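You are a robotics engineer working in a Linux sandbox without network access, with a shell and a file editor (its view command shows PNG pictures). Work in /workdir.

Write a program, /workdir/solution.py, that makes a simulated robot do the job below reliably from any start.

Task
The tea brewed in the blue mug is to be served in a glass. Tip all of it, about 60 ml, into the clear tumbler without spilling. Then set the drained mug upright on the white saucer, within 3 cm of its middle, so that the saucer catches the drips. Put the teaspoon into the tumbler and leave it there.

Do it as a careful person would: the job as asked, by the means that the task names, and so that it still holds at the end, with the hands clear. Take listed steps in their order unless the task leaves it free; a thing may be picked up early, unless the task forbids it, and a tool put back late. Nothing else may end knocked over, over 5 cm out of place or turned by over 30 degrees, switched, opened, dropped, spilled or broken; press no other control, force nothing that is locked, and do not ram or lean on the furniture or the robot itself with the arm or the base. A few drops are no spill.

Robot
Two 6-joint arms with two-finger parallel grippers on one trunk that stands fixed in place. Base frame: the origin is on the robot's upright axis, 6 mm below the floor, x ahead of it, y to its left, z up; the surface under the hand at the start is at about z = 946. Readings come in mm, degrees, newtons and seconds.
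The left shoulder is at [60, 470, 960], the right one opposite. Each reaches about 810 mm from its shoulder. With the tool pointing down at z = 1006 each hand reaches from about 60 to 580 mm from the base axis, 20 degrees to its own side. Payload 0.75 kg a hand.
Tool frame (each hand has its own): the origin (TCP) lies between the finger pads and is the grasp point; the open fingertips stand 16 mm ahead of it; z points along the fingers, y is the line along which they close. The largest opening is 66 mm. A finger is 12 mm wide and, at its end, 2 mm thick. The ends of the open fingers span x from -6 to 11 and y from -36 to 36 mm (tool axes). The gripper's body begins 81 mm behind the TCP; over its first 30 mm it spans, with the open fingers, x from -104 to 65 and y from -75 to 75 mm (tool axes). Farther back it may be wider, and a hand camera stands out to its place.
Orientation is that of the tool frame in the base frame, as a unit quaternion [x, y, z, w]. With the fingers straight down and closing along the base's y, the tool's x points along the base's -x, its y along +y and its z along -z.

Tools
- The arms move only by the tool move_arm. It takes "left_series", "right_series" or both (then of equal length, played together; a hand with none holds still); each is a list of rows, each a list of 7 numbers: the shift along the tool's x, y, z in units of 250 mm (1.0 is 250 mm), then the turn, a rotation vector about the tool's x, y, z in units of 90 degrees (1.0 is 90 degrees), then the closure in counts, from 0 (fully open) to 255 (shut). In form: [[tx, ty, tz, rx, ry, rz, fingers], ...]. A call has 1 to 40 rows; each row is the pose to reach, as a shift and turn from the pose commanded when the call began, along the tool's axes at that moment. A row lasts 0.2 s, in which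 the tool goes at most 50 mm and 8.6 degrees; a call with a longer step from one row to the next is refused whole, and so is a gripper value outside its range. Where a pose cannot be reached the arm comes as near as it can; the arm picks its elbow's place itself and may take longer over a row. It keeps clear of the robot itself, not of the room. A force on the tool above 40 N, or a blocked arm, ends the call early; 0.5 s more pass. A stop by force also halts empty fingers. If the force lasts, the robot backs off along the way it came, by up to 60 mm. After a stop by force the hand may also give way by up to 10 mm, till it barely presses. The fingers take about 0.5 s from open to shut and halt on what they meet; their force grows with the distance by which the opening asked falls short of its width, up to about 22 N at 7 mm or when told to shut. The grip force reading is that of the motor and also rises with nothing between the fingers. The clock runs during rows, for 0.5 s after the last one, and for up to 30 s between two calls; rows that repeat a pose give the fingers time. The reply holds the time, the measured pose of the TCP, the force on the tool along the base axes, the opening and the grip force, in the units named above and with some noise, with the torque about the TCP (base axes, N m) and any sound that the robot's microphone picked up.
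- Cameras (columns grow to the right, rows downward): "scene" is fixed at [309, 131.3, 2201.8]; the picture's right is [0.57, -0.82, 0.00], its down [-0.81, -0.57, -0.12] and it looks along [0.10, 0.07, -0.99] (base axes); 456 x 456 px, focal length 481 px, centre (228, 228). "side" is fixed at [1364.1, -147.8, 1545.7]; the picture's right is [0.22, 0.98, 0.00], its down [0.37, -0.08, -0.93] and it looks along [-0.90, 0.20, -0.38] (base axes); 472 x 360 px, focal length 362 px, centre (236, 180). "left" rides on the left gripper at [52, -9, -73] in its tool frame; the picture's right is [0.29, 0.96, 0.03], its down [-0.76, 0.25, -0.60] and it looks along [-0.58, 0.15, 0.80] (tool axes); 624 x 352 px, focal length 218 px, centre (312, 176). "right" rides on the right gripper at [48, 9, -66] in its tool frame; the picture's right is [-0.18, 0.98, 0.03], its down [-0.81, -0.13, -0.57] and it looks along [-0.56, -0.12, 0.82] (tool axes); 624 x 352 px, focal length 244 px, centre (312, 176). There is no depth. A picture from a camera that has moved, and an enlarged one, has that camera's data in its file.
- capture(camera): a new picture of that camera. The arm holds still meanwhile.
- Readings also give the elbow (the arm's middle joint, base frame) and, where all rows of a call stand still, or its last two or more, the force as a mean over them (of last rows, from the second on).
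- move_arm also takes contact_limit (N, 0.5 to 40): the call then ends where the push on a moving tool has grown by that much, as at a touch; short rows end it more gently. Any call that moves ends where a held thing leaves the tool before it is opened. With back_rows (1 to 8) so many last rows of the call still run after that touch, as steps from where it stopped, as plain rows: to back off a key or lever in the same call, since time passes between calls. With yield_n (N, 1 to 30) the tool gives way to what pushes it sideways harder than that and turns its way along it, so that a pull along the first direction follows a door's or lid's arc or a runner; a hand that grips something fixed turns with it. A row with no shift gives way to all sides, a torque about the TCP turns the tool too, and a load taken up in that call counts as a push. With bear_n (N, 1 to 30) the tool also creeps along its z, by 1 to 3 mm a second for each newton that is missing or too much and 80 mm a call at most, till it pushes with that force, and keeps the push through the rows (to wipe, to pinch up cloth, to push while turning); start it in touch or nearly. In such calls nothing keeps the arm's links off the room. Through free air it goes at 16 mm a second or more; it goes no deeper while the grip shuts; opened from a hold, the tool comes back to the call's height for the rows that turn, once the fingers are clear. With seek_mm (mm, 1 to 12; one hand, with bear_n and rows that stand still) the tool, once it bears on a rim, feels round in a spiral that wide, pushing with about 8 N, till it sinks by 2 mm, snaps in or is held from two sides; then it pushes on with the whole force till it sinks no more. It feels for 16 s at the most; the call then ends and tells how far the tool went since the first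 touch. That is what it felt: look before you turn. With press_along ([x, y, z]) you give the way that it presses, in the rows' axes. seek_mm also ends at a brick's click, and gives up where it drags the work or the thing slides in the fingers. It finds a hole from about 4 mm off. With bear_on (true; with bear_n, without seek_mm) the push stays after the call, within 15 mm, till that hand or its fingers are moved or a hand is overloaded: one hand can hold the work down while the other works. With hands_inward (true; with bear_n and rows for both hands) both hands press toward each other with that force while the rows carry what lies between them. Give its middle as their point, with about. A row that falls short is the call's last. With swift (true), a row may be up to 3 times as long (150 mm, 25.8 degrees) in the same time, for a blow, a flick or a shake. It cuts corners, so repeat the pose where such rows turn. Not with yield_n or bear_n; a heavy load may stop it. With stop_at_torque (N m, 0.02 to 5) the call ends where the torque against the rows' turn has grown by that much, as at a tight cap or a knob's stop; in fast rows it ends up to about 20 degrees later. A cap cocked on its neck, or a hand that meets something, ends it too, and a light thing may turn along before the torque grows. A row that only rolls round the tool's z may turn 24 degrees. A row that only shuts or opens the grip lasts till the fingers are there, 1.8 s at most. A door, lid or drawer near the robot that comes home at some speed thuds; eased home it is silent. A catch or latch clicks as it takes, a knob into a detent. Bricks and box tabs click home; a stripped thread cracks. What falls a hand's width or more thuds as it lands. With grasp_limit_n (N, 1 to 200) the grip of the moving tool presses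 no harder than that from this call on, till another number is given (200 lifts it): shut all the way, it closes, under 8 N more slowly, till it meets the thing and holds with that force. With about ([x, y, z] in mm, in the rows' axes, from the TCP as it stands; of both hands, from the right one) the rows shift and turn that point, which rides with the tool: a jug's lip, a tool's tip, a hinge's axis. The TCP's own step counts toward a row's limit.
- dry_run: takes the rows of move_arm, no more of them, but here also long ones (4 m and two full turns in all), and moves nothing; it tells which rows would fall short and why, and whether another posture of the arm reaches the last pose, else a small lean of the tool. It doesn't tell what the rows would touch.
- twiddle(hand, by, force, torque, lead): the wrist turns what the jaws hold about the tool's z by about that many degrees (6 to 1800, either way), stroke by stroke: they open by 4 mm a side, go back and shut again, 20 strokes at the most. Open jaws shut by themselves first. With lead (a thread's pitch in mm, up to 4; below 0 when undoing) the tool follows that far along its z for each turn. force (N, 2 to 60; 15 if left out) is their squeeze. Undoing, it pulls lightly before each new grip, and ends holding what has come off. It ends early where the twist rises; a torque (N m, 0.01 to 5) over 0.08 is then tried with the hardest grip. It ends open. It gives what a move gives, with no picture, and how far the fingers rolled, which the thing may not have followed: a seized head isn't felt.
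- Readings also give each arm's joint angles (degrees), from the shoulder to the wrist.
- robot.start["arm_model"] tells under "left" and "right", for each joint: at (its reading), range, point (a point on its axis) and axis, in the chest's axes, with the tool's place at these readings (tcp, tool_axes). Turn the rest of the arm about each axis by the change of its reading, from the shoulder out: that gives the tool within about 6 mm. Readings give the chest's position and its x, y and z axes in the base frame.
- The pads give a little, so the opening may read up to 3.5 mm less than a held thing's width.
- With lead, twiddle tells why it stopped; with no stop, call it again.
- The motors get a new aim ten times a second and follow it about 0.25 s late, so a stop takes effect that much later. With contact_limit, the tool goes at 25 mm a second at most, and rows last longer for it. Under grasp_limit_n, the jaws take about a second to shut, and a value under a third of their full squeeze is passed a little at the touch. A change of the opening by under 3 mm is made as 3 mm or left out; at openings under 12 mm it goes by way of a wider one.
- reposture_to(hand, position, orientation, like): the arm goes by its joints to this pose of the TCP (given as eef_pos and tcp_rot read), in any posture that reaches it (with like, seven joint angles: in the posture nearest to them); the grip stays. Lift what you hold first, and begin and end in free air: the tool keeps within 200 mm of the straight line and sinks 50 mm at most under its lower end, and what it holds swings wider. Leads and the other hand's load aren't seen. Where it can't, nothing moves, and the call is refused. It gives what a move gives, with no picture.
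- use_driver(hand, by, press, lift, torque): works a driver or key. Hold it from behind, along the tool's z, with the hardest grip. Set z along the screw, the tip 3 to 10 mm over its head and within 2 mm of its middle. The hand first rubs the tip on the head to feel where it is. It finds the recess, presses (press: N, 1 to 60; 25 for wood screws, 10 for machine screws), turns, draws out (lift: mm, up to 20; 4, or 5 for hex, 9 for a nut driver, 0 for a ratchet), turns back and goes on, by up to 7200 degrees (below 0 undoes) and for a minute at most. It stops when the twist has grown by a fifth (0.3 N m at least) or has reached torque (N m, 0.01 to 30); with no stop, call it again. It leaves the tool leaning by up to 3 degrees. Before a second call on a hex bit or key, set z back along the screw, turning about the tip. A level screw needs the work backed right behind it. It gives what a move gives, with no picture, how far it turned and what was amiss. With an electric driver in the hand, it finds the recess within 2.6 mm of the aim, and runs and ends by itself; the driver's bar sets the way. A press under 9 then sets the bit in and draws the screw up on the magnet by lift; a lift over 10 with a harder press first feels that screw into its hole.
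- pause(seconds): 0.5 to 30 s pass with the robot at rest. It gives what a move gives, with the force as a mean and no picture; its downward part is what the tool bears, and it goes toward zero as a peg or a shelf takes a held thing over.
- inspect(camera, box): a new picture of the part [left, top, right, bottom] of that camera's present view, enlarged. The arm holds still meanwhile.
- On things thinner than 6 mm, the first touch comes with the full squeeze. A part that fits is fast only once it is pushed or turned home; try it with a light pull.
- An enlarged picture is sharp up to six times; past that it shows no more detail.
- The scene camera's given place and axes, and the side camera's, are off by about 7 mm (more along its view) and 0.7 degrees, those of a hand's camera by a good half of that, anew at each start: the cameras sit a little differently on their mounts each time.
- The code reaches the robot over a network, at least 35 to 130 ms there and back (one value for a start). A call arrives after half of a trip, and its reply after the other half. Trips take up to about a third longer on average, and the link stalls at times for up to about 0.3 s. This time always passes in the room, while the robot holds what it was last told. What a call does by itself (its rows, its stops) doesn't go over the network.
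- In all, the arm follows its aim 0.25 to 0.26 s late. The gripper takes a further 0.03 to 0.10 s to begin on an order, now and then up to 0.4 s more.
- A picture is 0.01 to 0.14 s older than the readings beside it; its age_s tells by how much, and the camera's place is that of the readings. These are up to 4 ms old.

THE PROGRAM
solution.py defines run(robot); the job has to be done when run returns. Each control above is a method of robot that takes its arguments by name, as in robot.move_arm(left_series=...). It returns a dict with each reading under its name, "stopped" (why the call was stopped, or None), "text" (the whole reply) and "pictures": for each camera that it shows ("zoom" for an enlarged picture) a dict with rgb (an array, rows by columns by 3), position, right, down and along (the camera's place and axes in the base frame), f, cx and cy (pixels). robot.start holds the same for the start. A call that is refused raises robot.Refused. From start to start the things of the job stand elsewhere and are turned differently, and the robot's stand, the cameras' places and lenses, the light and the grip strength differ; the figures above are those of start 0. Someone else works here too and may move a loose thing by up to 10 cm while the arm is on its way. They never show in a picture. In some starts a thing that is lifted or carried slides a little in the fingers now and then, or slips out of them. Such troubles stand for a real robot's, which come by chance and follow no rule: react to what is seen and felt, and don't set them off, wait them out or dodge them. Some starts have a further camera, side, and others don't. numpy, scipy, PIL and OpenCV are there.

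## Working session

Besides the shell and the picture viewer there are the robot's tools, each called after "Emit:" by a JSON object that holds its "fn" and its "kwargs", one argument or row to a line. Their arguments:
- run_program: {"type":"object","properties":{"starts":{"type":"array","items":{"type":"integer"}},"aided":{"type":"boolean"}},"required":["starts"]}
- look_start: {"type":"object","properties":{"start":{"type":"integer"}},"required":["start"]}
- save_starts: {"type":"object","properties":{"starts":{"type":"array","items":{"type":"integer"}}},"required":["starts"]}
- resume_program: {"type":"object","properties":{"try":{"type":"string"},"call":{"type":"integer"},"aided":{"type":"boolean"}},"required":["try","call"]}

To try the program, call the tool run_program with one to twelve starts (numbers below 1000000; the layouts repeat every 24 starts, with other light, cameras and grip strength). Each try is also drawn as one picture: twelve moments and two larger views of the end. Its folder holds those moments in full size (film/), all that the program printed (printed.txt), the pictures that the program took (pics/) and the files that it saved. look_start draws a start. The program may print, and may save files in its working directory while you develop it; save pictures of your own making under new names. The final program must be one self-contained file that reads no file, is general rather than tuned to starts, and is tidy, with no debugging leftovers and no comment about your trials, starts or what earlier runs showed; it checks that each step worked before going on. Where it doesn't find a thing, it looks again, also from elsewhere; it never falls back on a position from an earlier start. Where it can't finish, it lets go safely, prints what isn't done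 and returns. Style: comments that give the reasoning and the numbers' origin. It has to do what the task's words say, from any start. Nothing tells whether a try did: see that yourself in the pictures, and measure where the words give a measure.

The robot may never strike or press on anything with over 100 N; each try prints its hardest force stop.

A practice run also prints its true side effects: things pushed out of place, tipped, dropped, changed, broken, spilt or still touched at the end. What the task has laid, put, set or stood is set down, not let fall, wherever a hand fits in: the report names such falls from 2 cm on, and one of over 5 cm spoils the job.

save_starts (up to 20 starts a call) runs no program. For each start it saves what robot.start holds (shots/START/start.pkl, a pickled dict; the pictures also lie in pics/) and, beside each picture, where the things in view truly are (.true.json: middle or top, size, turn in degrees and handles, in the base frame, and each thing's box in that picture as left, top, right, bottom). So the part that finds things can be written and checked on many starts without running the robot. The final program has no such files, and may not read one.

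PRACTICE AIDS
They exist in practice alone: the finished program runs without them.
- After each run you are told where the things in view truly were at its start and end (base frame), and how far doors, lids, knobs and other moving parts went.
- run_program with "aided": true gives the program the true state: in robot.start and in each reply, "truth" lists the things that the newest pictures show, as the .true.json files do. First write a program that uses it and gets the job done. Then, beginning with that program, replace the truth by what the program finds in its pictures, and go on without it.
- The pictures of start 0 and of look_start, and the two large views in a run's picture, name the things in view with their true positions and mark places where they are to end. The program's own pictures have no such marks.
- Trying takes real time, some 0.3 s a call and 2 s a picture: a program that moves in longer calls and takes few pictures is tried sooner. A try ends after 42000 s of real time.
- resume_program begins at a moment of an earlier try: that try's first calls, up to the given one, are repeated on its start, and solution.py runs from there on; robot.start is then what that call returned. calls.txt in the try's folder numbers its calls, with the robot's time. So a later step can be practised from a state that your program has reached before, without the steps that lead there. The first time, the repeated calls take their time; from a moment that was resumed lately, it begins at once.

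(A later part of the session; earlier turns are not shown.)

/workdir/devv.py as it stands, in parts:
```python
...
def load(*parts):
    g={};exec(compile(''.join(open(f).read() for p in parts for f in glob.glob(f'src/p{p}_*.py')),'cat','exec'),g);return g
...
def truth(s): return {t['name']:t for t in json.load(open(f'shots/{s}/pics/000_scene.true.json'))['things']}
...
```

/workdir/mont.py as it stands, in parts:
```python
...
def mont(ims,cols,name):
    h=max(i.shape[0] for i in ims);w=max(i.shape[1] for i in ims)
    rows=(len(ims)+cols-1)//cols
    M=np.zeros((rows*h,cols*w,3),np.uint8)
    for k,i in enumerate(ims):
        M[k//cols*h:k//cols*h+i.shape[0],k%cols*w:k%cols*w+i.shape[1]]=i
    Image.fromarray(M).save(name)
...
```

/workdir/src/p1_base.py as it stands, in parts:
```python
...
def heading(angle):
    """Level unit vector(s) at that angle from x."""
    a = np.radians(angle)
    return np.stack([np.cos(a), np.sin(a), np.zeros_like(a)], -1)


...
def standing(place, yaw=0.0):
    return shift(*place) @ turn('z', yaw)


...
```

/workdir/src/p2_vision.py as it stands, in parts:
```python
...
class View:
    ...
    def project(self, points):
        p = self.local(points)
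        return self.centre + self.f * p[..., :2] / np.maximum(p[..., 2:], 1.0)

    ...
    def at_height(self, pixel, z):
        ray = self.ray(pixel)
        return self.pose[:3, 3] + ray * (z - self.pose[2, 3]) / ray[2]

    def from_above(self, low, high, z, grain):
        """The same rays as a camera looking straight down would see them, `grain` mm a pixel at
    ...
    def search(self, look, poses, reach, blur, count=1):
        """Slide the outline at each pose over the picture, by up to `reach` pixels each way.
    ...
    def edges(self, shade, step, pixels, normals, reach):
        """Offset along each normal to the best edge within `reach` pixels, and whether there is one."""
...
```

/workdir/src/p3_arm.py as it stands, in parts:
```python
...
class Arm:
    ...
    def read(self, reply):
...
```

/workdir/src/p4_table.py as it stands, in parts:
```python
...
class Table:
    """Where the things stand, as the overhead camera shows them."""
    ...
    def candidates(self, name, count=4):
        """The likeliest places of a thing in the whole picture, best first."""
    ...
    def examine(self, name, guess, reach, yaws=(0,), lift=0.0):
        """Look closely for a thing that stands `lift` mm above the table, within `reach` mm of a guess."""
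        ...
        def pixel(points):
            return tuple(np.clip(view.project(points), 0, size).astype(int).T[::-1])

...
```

```bash
cd /workdir && cat src/p2_vision.py
```

```text
# ---------------------------------------------------------------- outlines
# An outline function takes the camera's place in the thing's frame. It returns points on the
# edges seen from there, and for each the direction across the edge (square to the line of
# sight) in which the thing's shade (see View.shade) falls.
def across(points, tangents, eye, outward):
    normals = unit(np.cross(tangents, points - eye))
    return normals * np.where(np.sum(normals * outward, 1) < 0, -1, 1)[:, None]


def ring(radius, height, eye, n=60):
    out = heading(np.arange(n) * 360.0 / n)
    points = radius * out + height * UP
    return points, across(points, np.cross(UP, out), eye, out)


def joined(parts):
    return tuple(np.concatenate(column) for column in zip(*parts))


def handle_line(n):
    return np.insert(resampled(HANDLE, n), 1, 0.0, axis=1)


def mug_outline(eye):
    parts = []
    # The rim is rounded by 2 mm and the foot by 3 mm; each bounds the mug on its own side only.
    for radius, height, fillet, side in ((MUG_R, MUG_H - 2, 2.0, 1), (MUG_FOOT_R, 3.0, 3.0, -1)):
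        points, normals = ring(radius - fillet, height, eye)
        seen = side * normals[:, 2] > 0
        parts.append(((points + fillet * normals)[seen], normals[seen]))
    if unit(eye - MUG_H * UP)[2] > 0.3:
        # From above, the blue glaze ends against the white inside.
        points, normals = ring(MUG_R - 1.8, MUG_H, eye)
        parts.append((points, -normals))
    away = np.hypot(eye[0], eye[1])
    flare = MUG_FOOT_R + (MUG_R - MUG_FOOT_R) * eye[2] / MUG_H     # the wall's cone at the eye's height
    if away > flare + 1:
        along = np.linspace(0.1, 0.95, int(3 + 22 * away / np.linalg.norm(eye - MUG_H / 2 * UP)))[:, None]
        for side in (-1, 1):
            out = heading(bearing(eye) + side * np.degrees(np.arccos(flare / away)))
            wall = (MUG_R - MUG_FOOT_R) * out + MUG_H * UP
            points = MUG_FOOT_R * out + along * wall
            parts.append((points, across(points, wall, eye, out)))
    points, normals = joined(parts)

    # Where handle and body overlap in the picture, blue meets blue and there is no edge.
    line = handle_line(30)
    gaps = np.linalg.norm(np.cross(unit(points - eye)[:, None], line - eye), axis=2)
    free = gaps.min(1) > HANDLE_HALF[1] + 2
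    parts = [(points[free], normals[free])]
    tangents = unit(np.gradient(line, axis=0))
    wide = np.array([0.0, 1.0, 0.0])
    thick = np.cross(tangents, wide)
    for side in (-1, 1):
        normals = side * unit(np.cross(tangents, line - eye))
        a, b = HANDLE_HALF[0] * np.sum(normals * thick, 1), HANDLE_HALF[1] * normals[:, 1]
        bulge = HANDLE_HALF[0] * a[:, None] * thick + HANDLE_HALF[1] * b[:, None] * wide
        points = line + bulge / np.hypot(a, b)[:, None]
        sight = unit(points - eye)
        probe = points[:, None] + np.arange(-120, 120, 4.0)[:, None] * sight[:, None]
        on_body = ((np.hypot(probe[..., 0], probe[..., 1]) < MUG_R + 2)
                   & (np.abs(probe[..., 2] - MUG_H / 2) < MUG_H / 2 + 2)).any(1)
        beside = unit(points + 2 * normals - eye)
        on_handle = np.linalg.norm(np.cross(beside[:, None], line - eye), axis=2).min(1) < 5.5
        parts.append((points[~on_body & ~on_handle], normals[~on_body & ~on_handle]))
    return joined(parts)


def glass_outline(eye):
    """Clear glass shows only its rim, as a dark ring 2.4 mm wide."""
    points, normals = ring(GLASS_R - 2.4, GLASS_H - 1, eye)
    return joined([ring(GLASS_R, GLASS_H - 1, eye), (points, -normals)])


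def saucer_outline(eye):
    return ring(SAUCER_R, SAUCER_H, eye, 120)


def spoon_outline(eye):
    parts = []
    for side in (-1, 1):
        points = resampled(SPOON * (1, side, 1), 55)
        tangents = np.gradient(points, axis=0)
        parts.append((points, across(points, tangents, eye, side * np.cross(UP, tangents))))
    return joined(parts)


def finger_corners(side, opening, length):
    """Corners of one finger's end and of its section `length` mm behind it, in the tool frame.

    A finger is a wedge, 9.7 x 1.3 mm at its end. Per mm from there it widens by 0.26 mm to each
    side, its back rises by 0.3 mm and its inner face recedes by 0.05 mm, as the hand cameras show.
    """
    corners = []
    for s in (0.0, length):
        half, inner, outer = 4.85 + 0.26 * s, opening / 2 + 0.05 * s, opening / 2 + 1.3 + 0.3 * s
        corners += [(TIP[0] + x, side * y, TIP[2] - s)
                    for x, y in ((half, inner), (half, outer), (-half, outer), (-half, inner))]
    return np.array(corners)


def fingers_outline(opening):
    """Outline function for the fingers' last 38 mm, where their edges are straight."""
    edges = [(i, i + 4, 20) for i in range(4)] + [(0, 3, 6), (1, 2, 6)]

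    def outline(eye):
        parts = []
        for side in (-1, 1):
            corners = finger_corners(side, opening, 38.0)
            # Nearly shut, the two fingers show as one wedge.
            solid = corners if opening > 15 else np.concatenate([corners, corners * (1, -1, 1)])
            for i, j, n in edges:
                normal = unit(np.cross(corners[j] - corners[i], corners[i] - eye))
                rest = (solid - corners[i]) @ normal
                if rest.max() < 0.05 or rest.min() > -0.05:
                    points = corners[i] + np.linspace(0.08, 0.92, n)[:, None] * (corners[j] - corners[i])
                    parts.append((points, np.tile(-np.sign(rest.sum()) * normal, (n, 1))))
        return joined(parts)
    return outline


# For each thing: its outline, the shade in which it stands out, and the least step of that
# shade that counts as an edge (white china on a pale table gives very little).
LOOKS = {'mug': (mug_outline, 'blue', 0.10), 'glass': (glass_outline, 'dark', 0.10),
         'saucer': (saucer_outline, 'pale', 0.025), 'spoon': (spoon_outline, 'dark', 0.08)}


class Fit:
    """A fitted pose, its information matrix (for twists as in nudged), the share of the outline
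    that lies in free view, and the share of that part on which an edge was found."""

    def __init__(self, pose, information, in_view, support):
        self.pose, self.information, self.in_view, self.support = pose, information, in_view, support


class View:
    """A picture with its camera; `hidden` marks the pixels that the robot itself covers."""

    def __init__(self, rgb, pose, f, centre):
        self.rgb, self.pose, self.f, self.centre = np.asarray(rgb), pose, f, np.asarray(centre, float)
        self.hidden = np.zeros(self.rgb.shape[:2], np.uint8)

    @classmethod
    def of(cls, picture):
        pose = shift(*picture['position'])
        axes = np.stack([picture[k] for k in ('right', 'down', 'along')], 1)
        pose[:3, :3] = Rotation.from_matrix(axes).as_matrix()
        # The given centre counts from the picture's corner, array indices from a pixel's middle.
        return cls(picture['rgb'], pose, picture['f'], (picture['cx'] - 0.5, picture['cy'] - 0.5))

    def local(self, points):
        return (points - self.pose[:3, 3]) @ self.pose[:3, :3]

    def project(self, points):
        p = self.local(points)
        return self.centre + self.f * p[..., :2] / np.maximum(p[..., 2:], 1.0)

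    def ray(self, pixel):
        return self.pose[:3, :3] @ np.append((pixel - self.centre) / self.f, 1.0)

    def at_height(self, pixel, z):
        ray = self.ray(pixel)
        return self.pose[:3, 3] + ray * (z - self.pose[2, 3]) / ray[2]

    def from_above(self, low, high, z, grain):
        """The same rays as a camera looking straight down would see them, `grain` mm a pixel at
        height z. In it a level shape looks the same wherever it lies."""
        eye = self.pose[:3, 3]
        x, y = np.meshgrid(np.arange(low[0], high[0], grain), np.arange(high[1], low[1], -grain))
        pixels = self.project(np.stack([x, y, np.full_like(x, z)], -1)).astype(np.float32)
        rgb = cv2.remap(self.rgb, pixels, None, cv2.INTER_LINEAR, borderMode=cv2.BORDER_REPLICATE)
        view = View(rgb, shift(*eye) @ turn('x', 180), (eye[2] - z) / grain,
                    ((eye[0] - low[0]) / grain, (high[1] - eye[1]) / grain))
        view.hidden = cv2.remap(self.hidden, pixels, None, cv2.INTER_NEAREST, borderValue=1)
        return view

    def shade(self, kind):
        """Logarithms make steps independent of brightness and colour cast; 12 tames the grain."""
        r, g, b = np.moveaxis(np.log(self.rgb.astype(np.float32) + 12), 2, 0)
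        if kind == 'blue':
            # Cut off at the table's level, so that the brown tea makes no edge of its own.
            return np.maximum(b - (r + g) / 2, -0.3)
        return {'dark': -(r + g) / 2, 'pale': b, 'brown': r - b}[kind]

    def shows(self, pixels, border=3):
        h, w = self.hidden.shape
        u, v = np.round(np.clip(pixels, 0, (w - 1, h - 1))).astype(int).T
        inside = (u >= border) & (u < w - border) & (v >= border) & (v < h - border)
        return inside & (self.hidden[v, u] == 0)

    def trace(self, outline, pose):
        """The outline at that pose: points in space, their pixels, and normals in the picture."""
        points, normals = outline((inv(pose) @ self.pose)[:3, 3])
        points, normals = apply(pose, points), normals @ pose[:3, :3].T
        pixels = self.project(points)
        return points, pixels, unit(self.project(points + 0.1 * normals) - pixels)

    def slopes(self, kind, step, blur):
        """Direction in which the shade falls at each pixel: of length 1 at edges, near 0 elsewhere.
        Soft changes, such as a lamp's glare, are taken out first."""
        shade = self.shade(kind)
        shade = cv2.GaussianBlur(shade, (0, 0), blur) - cv2.GaussianBlur(shade, (0, 0), 4 * blur)
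        dv, du = np.gradient(shade)
        weight = (self.hidden == 0) / np.sqrt(du ** 2 + dv ** 2 + (0.4 * step / blur) ** 2)
        return np.dstack([-du * weight, -dv * weight]).astype(np.float32)

    def search(self, look, poses, reach, blur, count=1):
        """Slide the outline at each pose over the picture, by up to `reach` pixels each way.
        Returns the best places as (agreement from -1 to 1, pose), best first."""
        outline, kind, step = look
        stride = max(1, int(blur))
        reach = np.broadcast_to(np.asarray(reach, int) // stride * stride, 2)
        size = np.array(self.hidden.shape[::-1])
        field = np.pad(self.slopes(kind, step, blur), [(2 * reach[1],) * 2, (2 * reach[0],) * 2, (0, 0)])
        du, dv = np.ascontiguousarray(np.moveaxis(field, 2, 0))
        best = which = None
        for k, pose in enumerate(poses):
            _, pixels, normals = self.trace(outline, pose)
            score = np.zeros(2 * reach[::-1] // stride + 1, np.float32)
            for (u, v), (a, b) in zip(np.round(pixels).astype(int) + reach, normals.astype(np.float32)):
                if 0 <= u < size[0] + 2 * reach[0] and 0 <= v < size[1] + 2 * reach[1]:
                    window = np.s_[v:v + 2 * reach[1] + 1:stride, u:u + 2 * reach[0] + 1:stride]
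                    score += a * du[window] + b * dv[window]
            score /= len(pixels)
            if best is None:
                best, which = score, np.zeros(score.shape, int)
            which[score > best] = k
            best = np.maximum(best, score)
        found = []
        for _ in range(count):
            v, u = np.unravel_index(np.argmax(best), best.shape)
            pose = poses[which[v, u]]
            depth = self.local(self.trace(outline, pose)[0])[:, 2].mean()
            move = self.pose[:3, :2] @ (np.array([u, v]) * stride - reach) * depth / self.f
            found.append((float(best[v, u]), shift(*move) @ pose))
            cv2.circle(best, (int(u), int(v)), int(40 * self.f / depth / stride), -1.0, -1)
        return found

    def edges(self, shade, step, pixels, normals, reach):
        """Offset along each normal to the best edge within `reach` pixels, and whether there is one."""
        t = np.arange(-reach - 1.5, reach + 1.6, 0.5)
        at = (pixels[:, None] + t[:, None] * normals[:, None]).astype(np.float32)
        values = cv2.remap(shade, at, None, cv2.INTER_LINEAR, borderMode=cv2.BORDER_REPLICATE)
        fall, t = values[:, :-4] - values[:, 4:], t[2:-2]
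        peak = (fall[:, 1:-1] >= fall[:, :-2]) & (fall[:, 1:-1] >= fall[:, 2:])
        # Of two like edges the nearer wins.
        k = 1 + np.argmax(peak * fall[:, 1:-1] * (1 - 0.5 * (t[1:-1] / reach) ** 2), 1)
        rows = np.arange(len(k))
        a, b, c = fall[rows, k - 1], fall[rows, k], fall[rows, k + 1]
        offset = t[k] + np.clip(0.25 * (c - a) / np.maximum(2 * b - a - c, 1e-6), -0.25, 0.25)
        return offset, peak[rows, k - 1] & (b > 0.6 * step)

    def fit(self, look, guess, sigma, slack=4.0):
        """Draw the outline onto the picture's edges, from a guess within `slack` mm of them.
        sigma holds how far each part of the twist may plausibly be from the guess."""
        outline, kind, step = look
        shade = cv2.GaussianBlur(self.shade(kind), (0, 0), 0.9)
        prior = np.diag(np.asarray(sigma, float) ** -2)
        pose, information = guess, np.zeros((6, 6))
        for share in (1, 1, 0.7, 0.5, 0.35, 0.25, 0.25):
            points, pixels, normals = self.trace(outline, pose)
            free = self.shows(pixels)
            if free.sum() < 12:
                return Fit(guess, np.zeros((6, 6)), 0.0, 0.0)
            points, pixels, normals = points[free], pixels[free], normals[free]
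            scale = self.f / self.local(points)[:, 2].mean()
            reach = max(2.5, share * slack * scale)
            offset, found = self.edges(shade, step, pixels, normals, reach)
            pull = np.stack([np.sum((self.project(points + 0.1 * e) - pixels) * normals, 1) / 0.1
                             for e in np.eye(3)], 1)
            jacobian = np.hstack([pull, np.radians(np.cross(points - pose[:3, 3], pull))])
            # Neighbouring points err together, so a whole outline counts as about 20 measurements,
            # each as good as the model (0.3 mm) and the pixel grid allow.
            noise = np.hypot(0.3 * scale, 0.3)
            move = np.zeros(6)
            for _ in range(3):
                miss = (offset - jacobian @ move) / max(1.5 * noise, 0.3 * reach)
                weight = found / (1 + miss ** 2) ** 2 * 20 / len(free) / noise ** 2
                information = jacobian.T @ (weight[:, None] * jacobian)
                move = np.linalg.solve(information + prior,
                                       jacobian.T @ (weight * offset) - prior @ twist_between(guess, pose))
            pose = nudged(pose, move)
        close = found & (np.abs(offset - jacobian @ move) < 3 * noise)
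        return Fit(pose, information, free.mean(), close.mean())
```

```bash
cd /workdir && cat src/p3_arm.py
```

```text
# ---------------------------------------------------------------- the arms
# Link lengths, and the angle by which the upper arm is cranked, from the robot's arm model.
UPPER_ARM, FOREARM, HAND, CRANK = 305.9, 300.0, 200.0, 11.23
MOVING = [0, 1, 3, 4, 5, 6]     # the readings list seven joints, of which the third is fixed


def forward(q):
    """Poses of elbow, wrist and tool, counted from the shoulder."""
    elbow = turn('z', q[0]) @ turn('y', q[1] + CRANK) @ shift(z=UPPER_ARM)
    wrist = elbow @ turn('y', q[2] - CRANK) @ shift(z=FOREARM)
    return elbow, wrist, wrist @ turn('z', q[3]) @ turn('y', q[4]) @ turn('z', q[5]) @ shift(z=HAND)


def inverse(tool, branch):
    """Joint angles for tool pose(s) counted from the shoulder, with the elbow up and the wrist bent
    to the side that branch (1 or -1) names. Out of reach, the elbow comes out straight."""
    wrist = tool[..., :3, 3] - HAND * tool[..., :3, 2]
    cosine = (np.sum(wrist ** 2, -1) - UPPER_ARM ** 2 - FOREARM ** 2) / (2 * UPPER_ARM * FOREARM)
    bend = np.arccos(np.clip(cosine, -1, 1))
    lean = (np.arctan2(np.hypot(wrist[..., 0], wrist[..., 1]), wrist[..., 2])
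            - np.arctan2(FOREARM * np.sin(bend), UPPER_ARM + FOREARM * np.cos(bend)))
    m = turn('y', -np.degrees(lean + bend)) @ turn('z', -bearing(wrist)) @ tool
    q = np.stack([np.radians(bearing(wrist)), lean, bend,
                  np.arctan2(branch * m[..., 1, 2], branch * m[..., 0, 2]),
                  branch * np.arccos(np.clip(m[..., 2, 2], -1, 1)),
                  np.arctan2(branch * m[..., 2, 1], -branch * m[..., 2, 0])], -1)
    return np.degrees(q) + (0, -CRANK, CRANK, 0, 0, 0)


def hand_balls(opening):
    """Balls (x, y, z, radius) in the tool frame that cover fingers, rails, camera, motor and bracket."""
    balls = [(TIP[0] + a * x, side * (opening / 2 + y), TIP[2] - s, r) for a in (-1, 1) for side in (-1, 1)
             for s, x, y, r in ((6, 3, 1, 3), (17, 5, 4, 5), (30, 7, 7, 7), (45, 10, 12, 9), (64, 15, 15, 12))]
    balls += [(x, y, -90, 17) for x in (-8, 8) for y in (-62, -40, -15, 15, 40, 62)]
    balls += [(54, y, -82, 14) for y in (-14, 0, 14)]
    balls += [(0, 0, z, 36) for z in (-125, -160, -200)]
    return np.array(balls + [(-45, 0, -125, 24), (-78, 0, -115, 32), (-78, 0, -140, 32)], float)


class Arm:
    """One arm, moved in world poses.

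    Two errors stand between a command and the tool. The soft joints stop short of their aim; that
    shows in the readings and is made up for in `follow`. And the tool is not where the readings
    put it; that is estimated from pictures (`learn`), as an offset on each joint and a shift of
    the whole arm against the overhead camera's world.
    """

    # Waist, shoulder and elbow stay this many degrees behind their aim, whichever way they move.
    FRICTION = np.array([0.15, 1.15, 0.55])

    def __init__(self, robot, side):
        self.robot, self.side = robot, side
        model = robot.start['arm_model'][side]
        self.shoulder = np.add(robot.start['chest position'], model['point'][1])
        # The left arm counts its three rolling joints the other way round.
        self.signs = np.where([1, 0, 0, 1, 0, 1], np.sign(model['axis'][0][2]), 1)
        self.error = np.zeros(9)
        # The robot's data give 2 to 6 degrees at the hand, and some 15 mm for the overhead camera.
        self.doubt = np.diag(np.array([0.8, 0.8, 0.8, 2.5, 2.5, 2.5, 12, 12, 8]) ** 2)
        self.opening = OPENING
        self.loaded = 0.0               # share of the mug's weight that hangs on the hand
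        self.sense = np.zeros(3)        # the way in which each big joint moved last
        self.droop = np.zeros(3)        # what the sag formula misses in each big joint
        self.trim = np.zeros(3)         # where the wrist's play puts the TCP
        self.q = np.array(model['at'])[MOVING] * self.signs
        self.read(robot.start)
        self.command = self.reading
        self.goal = self.rest = self.pose
        self.resting = True
        self.mount = self.find_mount(robot.start['pictures'][side])

    def read(self, reply):
        self.reading = shift(*reply[self.side + '_eef_pos'])
        self.reading[:3, :3] = Rotation.from_quat(reply[self.side + '_tcp_rot']).as_matrix()
        self.branch = 1 if reply[self.side + '_joint angles'][5] >= 0 else -1
        q = inverse(shift(*-self.shoulder) @ self.reading, self.branch)
        # The errors change with the posture, so the doubt grows with each joint's travel.
        travel = np.abs(wrap(q - self.q))
        self.doubt += np.diag(np.append(travel * np.repeat([0.004, 0.012], 3), [min(travel.sum(), 10) / 10] * 3))
        self.q = q
        self.width = reply[self.side + '_grip_width']

    def links(self, error):
        return shift(*(self.shoulder + error[6:])) @ np.array(forward(self.q + error[:6]))

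    @property
    def pose(self):
        """Where the tool is believed to be."""
        return self.links(self.error)[2]

    def joints(self, poses, branch):
        """The joint readings that put the tool at these world poses."""
        return inverse(shift(*-(self.shoulder + self.error[6:])) @ poses, branch) - self.error[:6]

    def balls(self):
        """Balls that cover the whole arm as it stands."""
        elbow, wrist, tool = self.links(self.error)
        hand = hand_balls(self.width)
        limbs = resampled(np.array([self.shoulder, elbow[:3, 3], wrist[:3, 3]]), 24)
        return np.vstack([np.c_[apply(tool, hand[:, :3]), hand[:, 3]], np.c_[limbs, np.full(24, 38.0)]])

    # ------------------------------------------------------------ seeing
    def find_mount(self, picture):
        """The camera sits some 4 mm off its stated place; the open fingers in its picture tell where."""
        view = View.of(picture)
        view.pose = inv(self.reading) @ view.pose
        look = (fingers_outline(self.width), 'dark', 0.15)
        guess = view.search(look, [shift(*(d * view.pose[:3, 2])) for d in range(-15, 16, 3)], 40, 2)[0][1]
        fit = view.fit(look, guess, [5, 5, 5, 0.01, 0.01, 0.01], 3)
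        return inv(fit.pose) @ view.pose if fit.support > 0.5 else view.pose

    def view(self):
        view = View.of(self.robot.capture(camera=self.side)['pictures'][self.side])
        view.pose = self.mount
        for side in (-1, 1):
            # Behind the wedge a finger bulges, most of all toward the camera.
            wedge = finger_corners(side, self.width, 46)
            root = [(x, side * (self.width / 2 + y), z) for x, z in ((29, -48), (29, -60), (-22, -60))
                    for y in (4, 25)]
            for part in (wedge, np.vstack([wedge[4:], root])):
                cv2.fillConvexPoly(view.hidden, cv2.convexHull(view.project(part).astype(np.int32)), 1)
        view.hidden = cv2.dilate(view.hidden, np.ones((9, 9), np.uint8))
        view.pose = self.pose @ self.mount
        return view

    def learn(self, expect, fit, sigma):
        """Kalman update of the arm's errors. expect(tool pose) is the pose that the fit should have
        given, and sigma is the doubt in it that has nothing to do with the arm."""
        now = expect(self.pose)
        slope = np.stack([twist_between(now, expect(self.links(self.error + 0.01 * e)[2])) / 0.01
                          for e in np.eye(9)], 1)
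        weight = fit.information @ inv(np.eye(6) + np.diag(np.square(sigma)) @ fit.information)
        self.doubt = inv(inv(self.doubt) + slope.T @ weight @ slope)
        self.error = self.error + self.doubt @ slope.T @ weight @ twist_between(now, fit.pose)

    # ------------------------------------------------------------ moving
    def aim(self, q):
        """The command that brings the readings to q. Shoulder and elbow sag in proportion to how far
        the hand is out from them, half as much again with the mug; the wrist sags by under a degree."""
        elbow, wrist, tool = forward(q)
        out, elbow_out = np.hypot(*tool[:2, 3]), UPPER_ARM * np.sin(np.radians(q[1] + CRANK))
        sag = np.array([0, out * (2.1 + 1.05 * self.loaded), (out - elbow_out) * (0.9 + 1.1 * self.loaded)]) / 1000
        aimed = forward(q + np.append(self.sense * self.FRICTION - sag - self.droop, np.zeros(3)))[2]
        lift = (0.65 + 0.3 * self.loaded) * np.cross(tool[:3, 2], UP)
        aimed = nudged(aimed @ shift(z=-HAND), np.append(self.shoulder, lift))
        return aimed @ shift(z=HAND)

    def send(self, commands):
        closure = int(round(255 * (1 - self.opening / OPENING)))
        rows = [(twist_between(np.eye(4), inv(self.command) @ c) / np.repeat([250, 90], 3)).tolist() + [closure]
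                for c in commands]
        reply = self.robot.move_arm(**{self.side + '_series': rows})
        self.read(reply)
        # After a stop the robot counts from the pose at which it stands.
        self.command = self.reading if reply['stopped'] else commands[-1]
        self.resting = False
        return reply['stopped']

    def follow(self, path, touching=False):
        """Play tool poses, one a row. Returns why the robot stopped, or None."""
        targets = self.joints(shift(*-self.trim) @ np.asarray(path), self.branch)
        commands, last = [self.command], self.q
        for q in targets:
            # A joint counts as moving the other way once it has gone 0.25 degrees back.
            self.sense = np.clip(self.sense + (q - last)[:3] / 0.125, -1, 1)
            commands += list(sampled([commands[-1], self.aim(q)], 45, 8)[1:])
            last = q
        self.goal = path[-1]
        # A call takes 40 rows, and its turn has to stay short of half a revolution.
        commands = commands[1:]
        while commands:
            swings = [np.linalg.norm(twist_between(self.command, c)[3:]) for c in commands[:40]]
            n = next((k for k, swing in enumerate(swings) if swing > 160), len(swings))
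            stopped = self.send(commands[:n])
            if stopped:
                self.goal = self.pose
                return stopped
            commands = commands[n:]
        if not touching:
            self.droop += 0.5 * np.clip((self.q - last)[:3], -0.8, 0.8) * (np.abs(self.sense) == 1)
            play = HAND * (self.reading[:3, 2] - forward(np.append(self.q[:3], last[3:]))[2][:3, 2])
            self.trim += 0.7 * (np.clip(play, -5, 5) - self.trim)
        return None

    def go(self, poses, speed=100.0, spin=25.0, touching=False):
        """Move straight through the poses at that many mm and degrees a second."""
        ahead = list(poses)
        # Friction alone can read as 40 N when the arm is stretched, so a first stop is followed by
        # a slower try. A real obstacle stops that one too.
        for pace in (1.0, 0.5, 0.3):
            path = sampled([self.pose] + ahead, 0.2 * speed * pace, 0.2 * spin * pace)[1:]
            stopped = self.follow(path, touching)
            if not stopped:
                return
            if 'force' not in stopped:
                break
            here = self.pose
            ahead = list(path[np.argmin([np.linalg.norm(twist_between(here, p) * np.repeat([1, 3], 3))
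                                         for p in path]):])
        raise Trouble(f'the {self.side} arm was stopped: {stopped}')

    def settle(self, pose, within, speed=50.0):
        """Go to a pose in free air, and again while the readings are more than `within` mm off."""
        for _ in range(3):
            self.go([pose], speed)
            if np.linalg.norm(twist_between(self.pose, pose)[:3]) < within:
                return

    def wait(self, seconds):
        self.read(self.robot.pause(seconds=seconds))

    def set_opening(self, opening):
        self.opening = opening
        self.send([self.command] * 3)

    def swing_to(self, pose, branch):
        """Go by the joints, high above the table: only so can the wrist change to its other side."""
        q = self.joints(pose, branch)
        self.sense = np.sign(q - self.q)[:3]
        self.droop, self.trim = np.zeros(3), np.zeros(3)
        target = self.aim(q)
        reply = self.robot.reposture_to(hand=self.side, position=target[:3, 3].tolist(),
                                        orientation=Rotation.from_matrix(target[:3, :3]).as_quat().tolist(),
                                        like=np.insert(q * self.signs, 2, 0.0).tolist())
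        self.read(reply)
        self.command = self.reading if reply['stopped'] else target
        self.goal, self.resting = self.pose, False
        if reply['stopped']:
            raise Trouble(f'the {self.side} arm was stopped: {reply["stopped"]}')
```

```bash
cd /workdir && cat src/p4_table.py && cat devv.py && cat t4.py && cat mont.py
```

```text
# ---------------------------------------------------------------- the table, seen from above
class Table:
    """Where the things stand, as the overhead camera shows them."""

    # The part of the table that is searched: a little more than both arms reach.
    LOW, HIGH, GRAIN = (150.0, -1100.0), (950.0, 1100.0), 2.5

    def __init__(self, robot, arms):
        self.robot, self.arms = robot, arms
        self.rise = 0.0         # correction of the camera's height
        self.places = {}
        self.whole = self.prepared(robot.start['pictures']['scene'])

    def prepared(self, picture, fingers_of=None):
        """The picture with the arms marked as hidden, but for the fingers of one of them."""
        view = View.of(picture)
        view.pose[2, 3] += self.rise
        for arm in self.arms:
            balls = arm.balls()
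            balls = balls[balls[:, 3] > 12] if arm is fingers_of else balls
            radii = (balls[:, 3] + 3) * view.f / view.local(balls[:, :3])[:, 2]
            for (u, v), radius in zip(view.project(balls[:, :3]), radii):
                cv2.circle(view.hidden, (int(u), int(v)), int(radius), 1, -1)
        return view

    def refresh(self):
        self.whole = self.prepared(self.robot.capture(camera='scene')['pictures']['scene'])

    def zoom(self, point, half, fingers_of=None):
        """A new, enlarged picture of `half` mm around a point."""
        size = np.array(self.whole.hidden.shape[::-1])
        side = int(min(2 * half * self.whole.f / self.whole.local(point)[2], size.min()))
        left, top = np.clip(self.whole.project(point) - side / 2, 0, size - side).astype(int).tolist()
        reply = self.robot.inspect(camera='scene', box=[left, top, left + side, top + side])
        return self.prepared(reply['pictures']['zoom'], fingers_of)

    def candidates(self, name, count=4):
        """The likeliest places of a thing in the whole picture, best first."""
        height = {'mug': 60.0, 'glass': GLASS_H, 'saucer': SAUCER_H, 'spoon': 8.0}[name]
        view = self.whole.from_above(self.LOW, self.HIGH, TABLE + height, self.GRAIN)
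        if name == 'mug':
            # Nothing else on the table is as blue: 0.3 above its surroundings in the blue shade.
            shade = view.shade('blue')
            bright = -view.shade('dark') > np.median(-view.shade('dark')[view.hidden == 0])
            blue = np.clip(shade - np.median(shade[bright & (view.hidden == 0)]) - 0.3, 0, 0.5) ** 2
            mass = cv2.GaussianBlur(blue * (view.hidden == 0), (0, 0), 25 / self.GRAIN)
            found = []
            for _ in range(count):
                pixel = cv2.minMaxLoc(mass)[3]
                found.append(standing(view.at_height(np.array(pixel), TABLE + height) - height * UP))
                cv2.circle(mass, pixel, int(90 / self.GRAIN), -1.0, -1)
            return found
        middle = np.append(np.add(self.LOW, self.HIGH) / 2, TABLE)
        poses = [standing(middle, yaw) for yaw in (range(0, 360, 5) if name == 'spoon' else [0])]
        outline, kind, step = LOOKS[name]

        def bold(eye):
            # Rim and spoon handle are about a pixel wide here, and blur spreads their edges.
            points, normals = outline(eye)
            return points + (0.0 if name == 'saucer' else 0.7 * self.GRAIN) * normals, normals

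        reach = np.array(view.hidden.shape[::-1]) // 2
        return [pose for _, pose in view.search((bold, kind, step / 2), poses, reach, 1.0, count)]

    def examine(self, name, guess, reach, yaws=(0,), lift=0.0):
        """Look closely for a thing that stands `lift` mm above the table, within `reach` mm of a guess."""
        look = LOOKS[name]
        middle = self.whole.trace(look[0], guess)[0].mean(0)
        view = self.zoom(middle, 85 + reach)
        scale = view.f / view.local(middle)[2]
        start = view.search(look, [guess @ turn('z', yaw) for yaw in yaws], reach * scale, 2.0)[0][1]
        start[:3, 3] = view.at_height(view.project(start[:3, 3]), TABLE + lift)
        # A free height takes up a size that is a few percent off, and tells the camera's own height.
        fit = view.fit(look, start, [10, 10, 25, 0.01, 0.01, 10 if name in ('mug', 'spoon') else 0.01])
        seen = view.trace(look[0], fit.pose)[0].mean(0)
        fit.above = fit.pose[2, 3] - TABLE - lift
        fit.pose[:3, 3] += view.at_height(view.project(seen), seen[2] - fit.above) - seen
        fit.view = view
        return fit

    @staticmethod
    def convincing(name, fit, in_view):
        # The polished spoon mirrors the table along part of its edge.
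        return fit.in_view >= in_view and fit.support >= (0.5 if name == 'spoon' else 0.6) and abs(fit.above) < 70

    def find(self, name):
        """Search the last whole picture for a thing and note its place. Returns the fit, or None."""
        yaws = {'mug': range(0, 360, 10), 'spoon': (-4, -2, 0, 2, 4, 176, 178, 180, 182, 184)}.get(name, (0,))
        for guess in self.candidates(name):
            fit = self.examine(name, guess, 60 if name == 'mug' else 30, yaws)
            if self.convincing(name, fit, 0.6):
                self.places[name] = fit.pose
                return fit
        return None

    def level(self, fits):
        """The rims' sizes in the picture tell how high the camera is above the table."""
        rise = -np.median([fit.above for name, fit in fits.items() if name != 'spoon'])
        for name, fit in fits.items():
            seen = fit.view.trace(LOOKS[name][0], fit.pose)[0].mean(0)
            sight = seen - self.whole.pose[:3, 3]
            self.places[name] = shift(*(-rise * sight[:2] / sight[2])) @ fit.pose
        self.rise += rise
        self.whole.pose[2, 3] += rise

    def room(self):
        """A function that tells how far bare table reaches around a point. Bare table has no edges
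        and is about as bright as beside the glass, which floor and robot are not."""
        view = self.whole.from_above(self.LOW, self.HIGH, TABLE, self.GRAIN)
        shade = cv2.GaussianBlur(np.log(view.rgb.astype(np.float32) + 12), (0, 0), 1.0)
        edges = np.abs(shade - cv2.GaussianBlur(shade, (0, 0), 2.5)).max(2) > 0.06
        size = np.array(edges.shape[::-1]) - 1

        def pixel(points):
            return tuple(np.clip(view.project(points), 0, size).astype(int).T[::-1])

        around = self.places['glass'][:3, 3] + 90 * heading(np.arange(0, 360, 10.0))
        dim = shade[..., 1] < np.median(shade[..., 1][pixel(around)]) - 0.4
        bare = ~edges & ~dim & (view.hidden == 0)
        bare[[0, -1]] = bare[:, [0, -1]] = False
        distance = cv2.distanceTransform(bare.astype(np.uint8), cv2.DIST_L2, 3) * self.GRAIN
        return lambda points: distance[pixel(points)]


import pickle,glob,json,time,sys
from mont import mont
def load(*parts):
    g={};exec(compile(''.join(open(f).read() for p in parts for f in glob.glob(f'src/p{p}_*.py')),'cat','exec'),g);return g
def overlay(view,outline,pose,k=1,col=(255,0,0),im=None):
    import cv2,numpy as np
    if im is None:
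        im=(255*(view.rgb/255.)**.75).astype('u1');im[view.hidden>0,1]+=30;im=cv2.resize(im,None,fx=k,fy=k,interpolation=cv2.INTER_CUBIC)
    for u,v in view.trace(outline,pose)[1]:
        if abs(u)<3000 and abs(v)<3000: cv2.circle(im,(int(round((u+.5)*k-.5)),int(round((v+.5)*k-.5))),1,col,-1)
    return im
NM={'mug':'blue mug','glass':'tumbler','saucer':'saucer','spoon':'teaspoon'}
def truth(s): return {t['name']:t for t in json.load(open(f'shots/{s}/pics/000_scene.true.json'))['things']}
def tpose(g,T,n):
    import numpy as np
    t=T[NM[n]];c=np.array(t['centre']);c[2]=t['foot_top_z'][0]
    if n=='mug': c-=19*g['heading'](t['yaw'])
    return g['standing'](c,t['yaw'])
from devv import *
G=load(1,2,3,4);globals().update(G)
class R:
    def __init__(s,n): s.start=pickle.load(open(f'shots/{n}/start.pkl','rb'))
bad=0;t0=time.time();ims=[]
for n in range(int(sys.argv[1]),int(sys.argv[2])):
    r=R(n);arms=[Arm(r,k) for k in('left','right')];T=Table(r,arms);tr=truth(n);s=''
    for k in NM:
        P=tpose(G,tr,k);c=T.candidates(k);d=[apart(p,P) for p in c];i=int(np.argmin(d));T.places[k]=P
        dy=wrap(bearing(c[i][:3,0])-bearing(P[:3,0])) if k=='spoon' else 0
        if i or d[i]>(60 if k=='mug' else 35) or abs(dy)>6: s+=f' {k} rank{i} {d[i]:.0f} {dy:.0f}'
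    if s: print(n,s)
    if len(ims)<6:
        x,y=np.meshgrid(np.arange(950,150,-4.),np.arange(1100,-1100,-4.),indexing='ij')
        m=T.room()(np.stack([x,y,0*x+TABLE],-1).reshape(-1,3)).reshape(x.shape);ims.append(np.dstack([(m*3).clip(0,255).astype('u1')]*3))
print(time.time()-t0);mont(ims,3,'v/a.png')
import pickle,numpy as np,cv2,sys
from PIL import Image
def mont(ims,cols,name):
    h=max(i.shape[0] for i in ims);w=max(i.shape[1] for i in ims)
    rows=(len(ims)+cols-1)//cols
    M=np.zeros((rows*h,cols*w,3),np.uint8)
    for k,i in enumerate(ims):
        M[k//cols*h:k//cols*h+i.shape[0],k%cols*w:k%cols*w+i.shape[1]]=i
    Image.fromarray(M).save(name)
if __name__=='__main__':
  for b in range(2):
    ims=[]
    for s in range(b*12,b*12+12):
        d=pickle.load(open(f'shots/{s}/start.pkl','rb'))
        i=d['pictures']['scene']['rgb'].copy();cv2.putText(i,str(s),(5,20),0,0.7,(255,0,0),2);ims.append(i)
    mont(ims,4,f'v/scene{b}.png')
```

```bash
cd /workdir && python3 t4.py 0 24 && cat > t5.py <<'EOF'
from devv import *
G=load(1,2,3,4);globals().update(G)
class R:
    def __init__(s,n): s.start=pickle.load(open(f'shots/{n}/start.pkl','rb'))
ims=[]
for n in map(int,sys.argv[1:]):
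    r=R(n);arms=[Arm(r,k) for k in('left','right')];T=Table(r,arms);tr=truth(n)
    v=T.whole.from_above(T.LOW,T.HIGH,TABLE,T.GRAIN);im=v.rgb.copy();im[v.hidden>0,1]+=40
    for k,col in (('mug',(255,0,0)),('spoon',(0,160,0))):
        for i,p in enumerate(T.candidates(k)):
            u,w=v.project(p[:3,3]).astype(int);cv2.putText(im,str(i),(int(u),int(w)),0,0.5,col,2)
    ims.append(im)
mont(ims,len(ims),'v/a.png')
EOF
python3 t5.py 0 1 2 3 4
```

```text
2  mug rank2 25 0 spoon rank1 446 80
3  mug rank2 46 0
4  spoon rank3 3 -3
5  mug rank2 31 0 spoon rank3 26 -2
6  spoon rank0 189 77
7  spoon rank1 291 124
8  mug rank0 68 0 spoon rank3 198 89
9  mug rank3 38 0 spoon rank1 310 -46
11  spoon rank2 530 -52
12  spoon rank3 214 -176
13  mug rank2 45 0 spoon rank0 270 -150
14  mug rank3 42 0 spoon rank3 170 -164
16  mug rank3 17 0 spoon rank1 182 -13
17  spoon rank2 16 3
18  mug rank2 56 0 spoon rank1 345 68
19  spoon rank1 205 18
20  mug rank1 26 0 spoon rank3 162 115
21  spoon rank0 346 -112
22  mug rank1 34 0 spoon rank2 191 29
23  mug rank1 46 0
37.25833439826965
```

View /workdir/v/a.png

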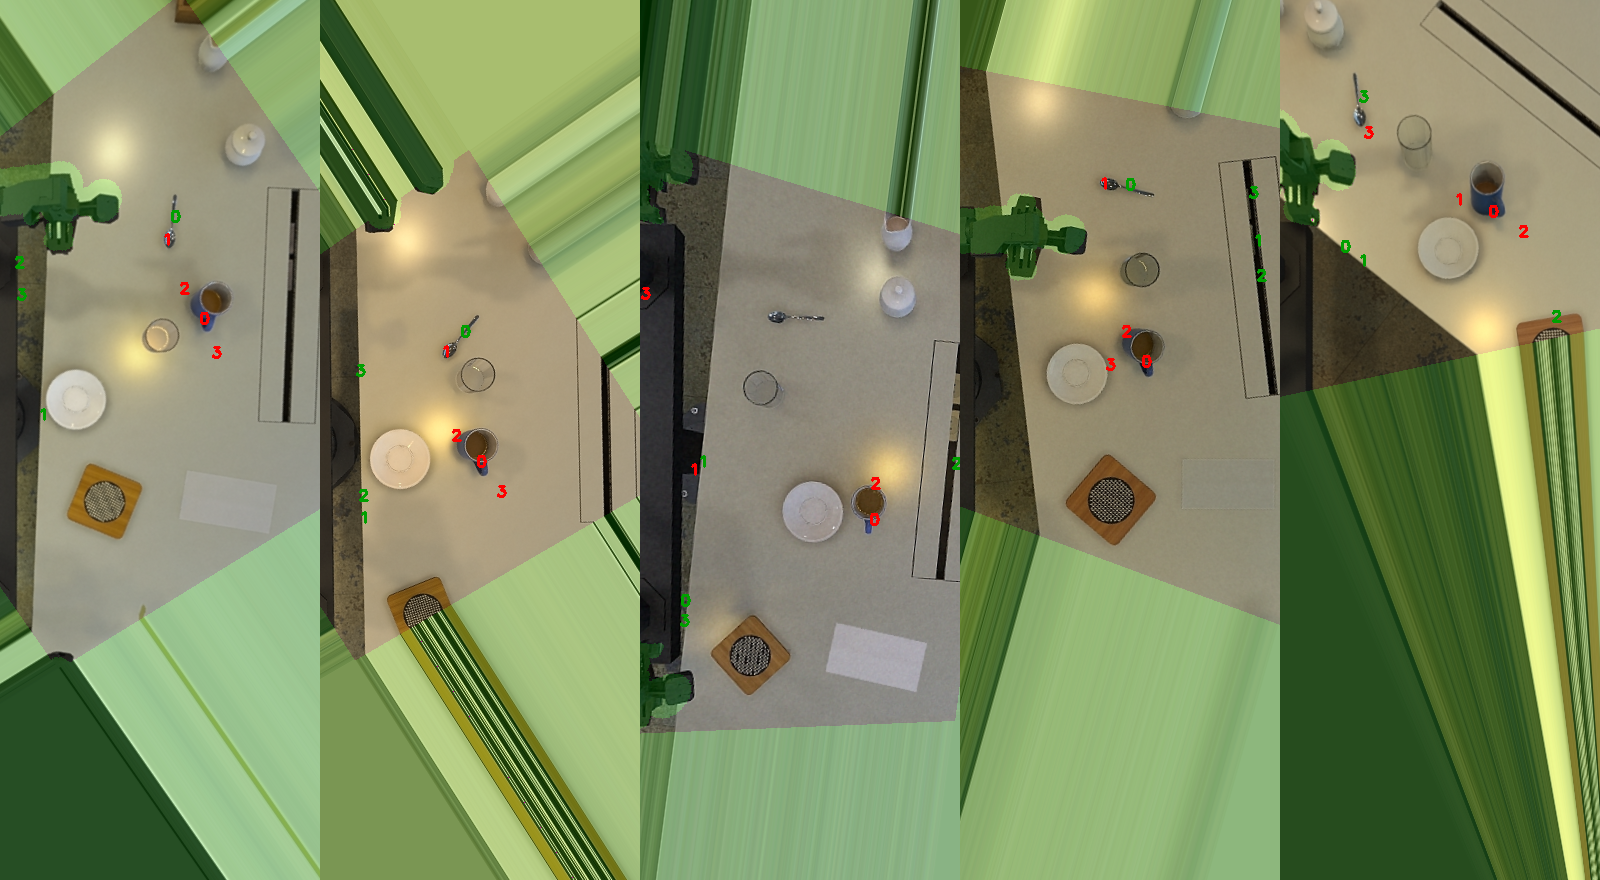

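```bash
cd /workdir && python3 - <<'EOF'
s=open('src/p4_table.py').read()
a=s.index("    def candidates(self");b=s.index("    def examine(self")
new='''    def candidates(self, name, count=3):
        """The likeliest places of a thing in the whole picture, best first."""
        height = {'mug': 60.0, 'glass': GLASS_H, 'saucer': SAUCER_H, 'spoon': 8.0}[name]
        view = self.whole.from_above(self.LOW, self.HIGH, TABLE + height, self.GRAIN)
        if name in ('glass', 'saucer'):
            outline, kind, step = LOOKS[name]

            def bold(eye):
                # The glass's rim is about a pixel wide here, and blur spreads its edges.
                points, normals = outline(eye)
                return points + (0.7 * self.GRAIN if name == 'glass' else 0.0) * normals, normals

            middle = standing(np.append(np.add(self.LOW, self.HIGH) / 2, TABLE))
            reach = np.array(view.hidden.shape[::-1]) // 2
            return [pose for _, pose in view.search((bold, kind, step / 2), [middle], reach, 1.0, count)]
        score, yaws = self.blue_patches(view) if name == 'mug' else self.spoon_shapes(view)
        found = []
        for _ in range(count):
            u, v = cv2.minMaxLoc(score)[3]
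            found.append(standing(view.at_height(np.array([u, v]), TABLE + height) - height * UP, yaws[v, u]))
            cv2.circle(score, (u, v), int(90 / self.GRAIN), -9.0, -1)
        return found

    def blue_patches(self, view):
        """Nothing else on the table is as blue as the mug: 0.3 above the table in the blue shade."""
        shade, light, free = view.shade('blue'), -view.shade('dark'), view.hidden == 0
        table = np.median(shade[free & (light > np.median(light[free]))])
        blue = np.clip(shade - table - 0.3, 0, 0.5) ** 2 * free
        return cv2.GaussianBlur(blue, (0, 0), 35 / self.GRAIN), np.zeros(shade.shape)

    def spoon_shapes(self, view):
        """A spoon differs from the table along its handle and in its bowl, and has bare table all
        round it, which a seam or an edge has not. Returns the best agreement and its yaw, per pixel."""
        behind = np.log(cv2.medianBlur(view.rgb, 31)[..., 1].astype(np.float32) + 12)
        differs = np.abs(np.log(view.rgb[..., 1].astype(np.float32) + 12) - behind)
        differs = np.clip(differs / 0.15 - 0.3, 0, 1) * (view.hidden == 0)
        u, v = np.meshgrid(*[np.arange(-38, 39) * self.GRAIN] * 2)
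        scores = []
        for c, s, _ in heading(np.arange(0, 360, 4.0)):
            x, y = c * u - s * v, np.abs(s * u + c * v)
            gap = np.hypot(np.maximum(np.abs(x) - SPOON_HALF, 0), np.maximum(y - np.interp(x, *SPOON.T[:2]), 0))
            band = (gap > 6) & (gap < 20)
            parts = (((gap == 0) & (x < 23), 1), ((gap == 0) & (x >= 23), 1),
                     (band, -2), (band & (y < 6), -1))
            kernel = sum(weight * part / part.sum() for part, weight in parts)
            scores.append(cv2.filter2D(differs, -1, kernel.astype(np.float32)))
        return np.max(scores, 0), 4.0 * np.argmax(scores, 0)

'''
s=s[:a]+new+s[b:]
s=s.replace("60 if name == 'mug' else 30","75 if name == 'mug' else 30")
open('src/p4_table.py','w').write(s)
t=open('t4.py').read().replace("i=int(np.argmin(d));","i=0 if d[0]<75 else int(np.argmin(d));").replace("(60 if","(70 if")
open('t4.py','w').write(t)
EOF
python3 t4.py 0 40
```

```text
5  mug rank1 31 0
9  mug rank1 32 0
16  mug rank0 73 0
18  mug rank1 56 0
22  mug rank0 71 0
26  mug rank0 71 0
34  mug rank0 75 0
38  mug rank2 21 0
42.562623023986816
```

```bash
cd /workdir && python3 t5.py 5 9 18 38 34
```

```text
(no output)
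```

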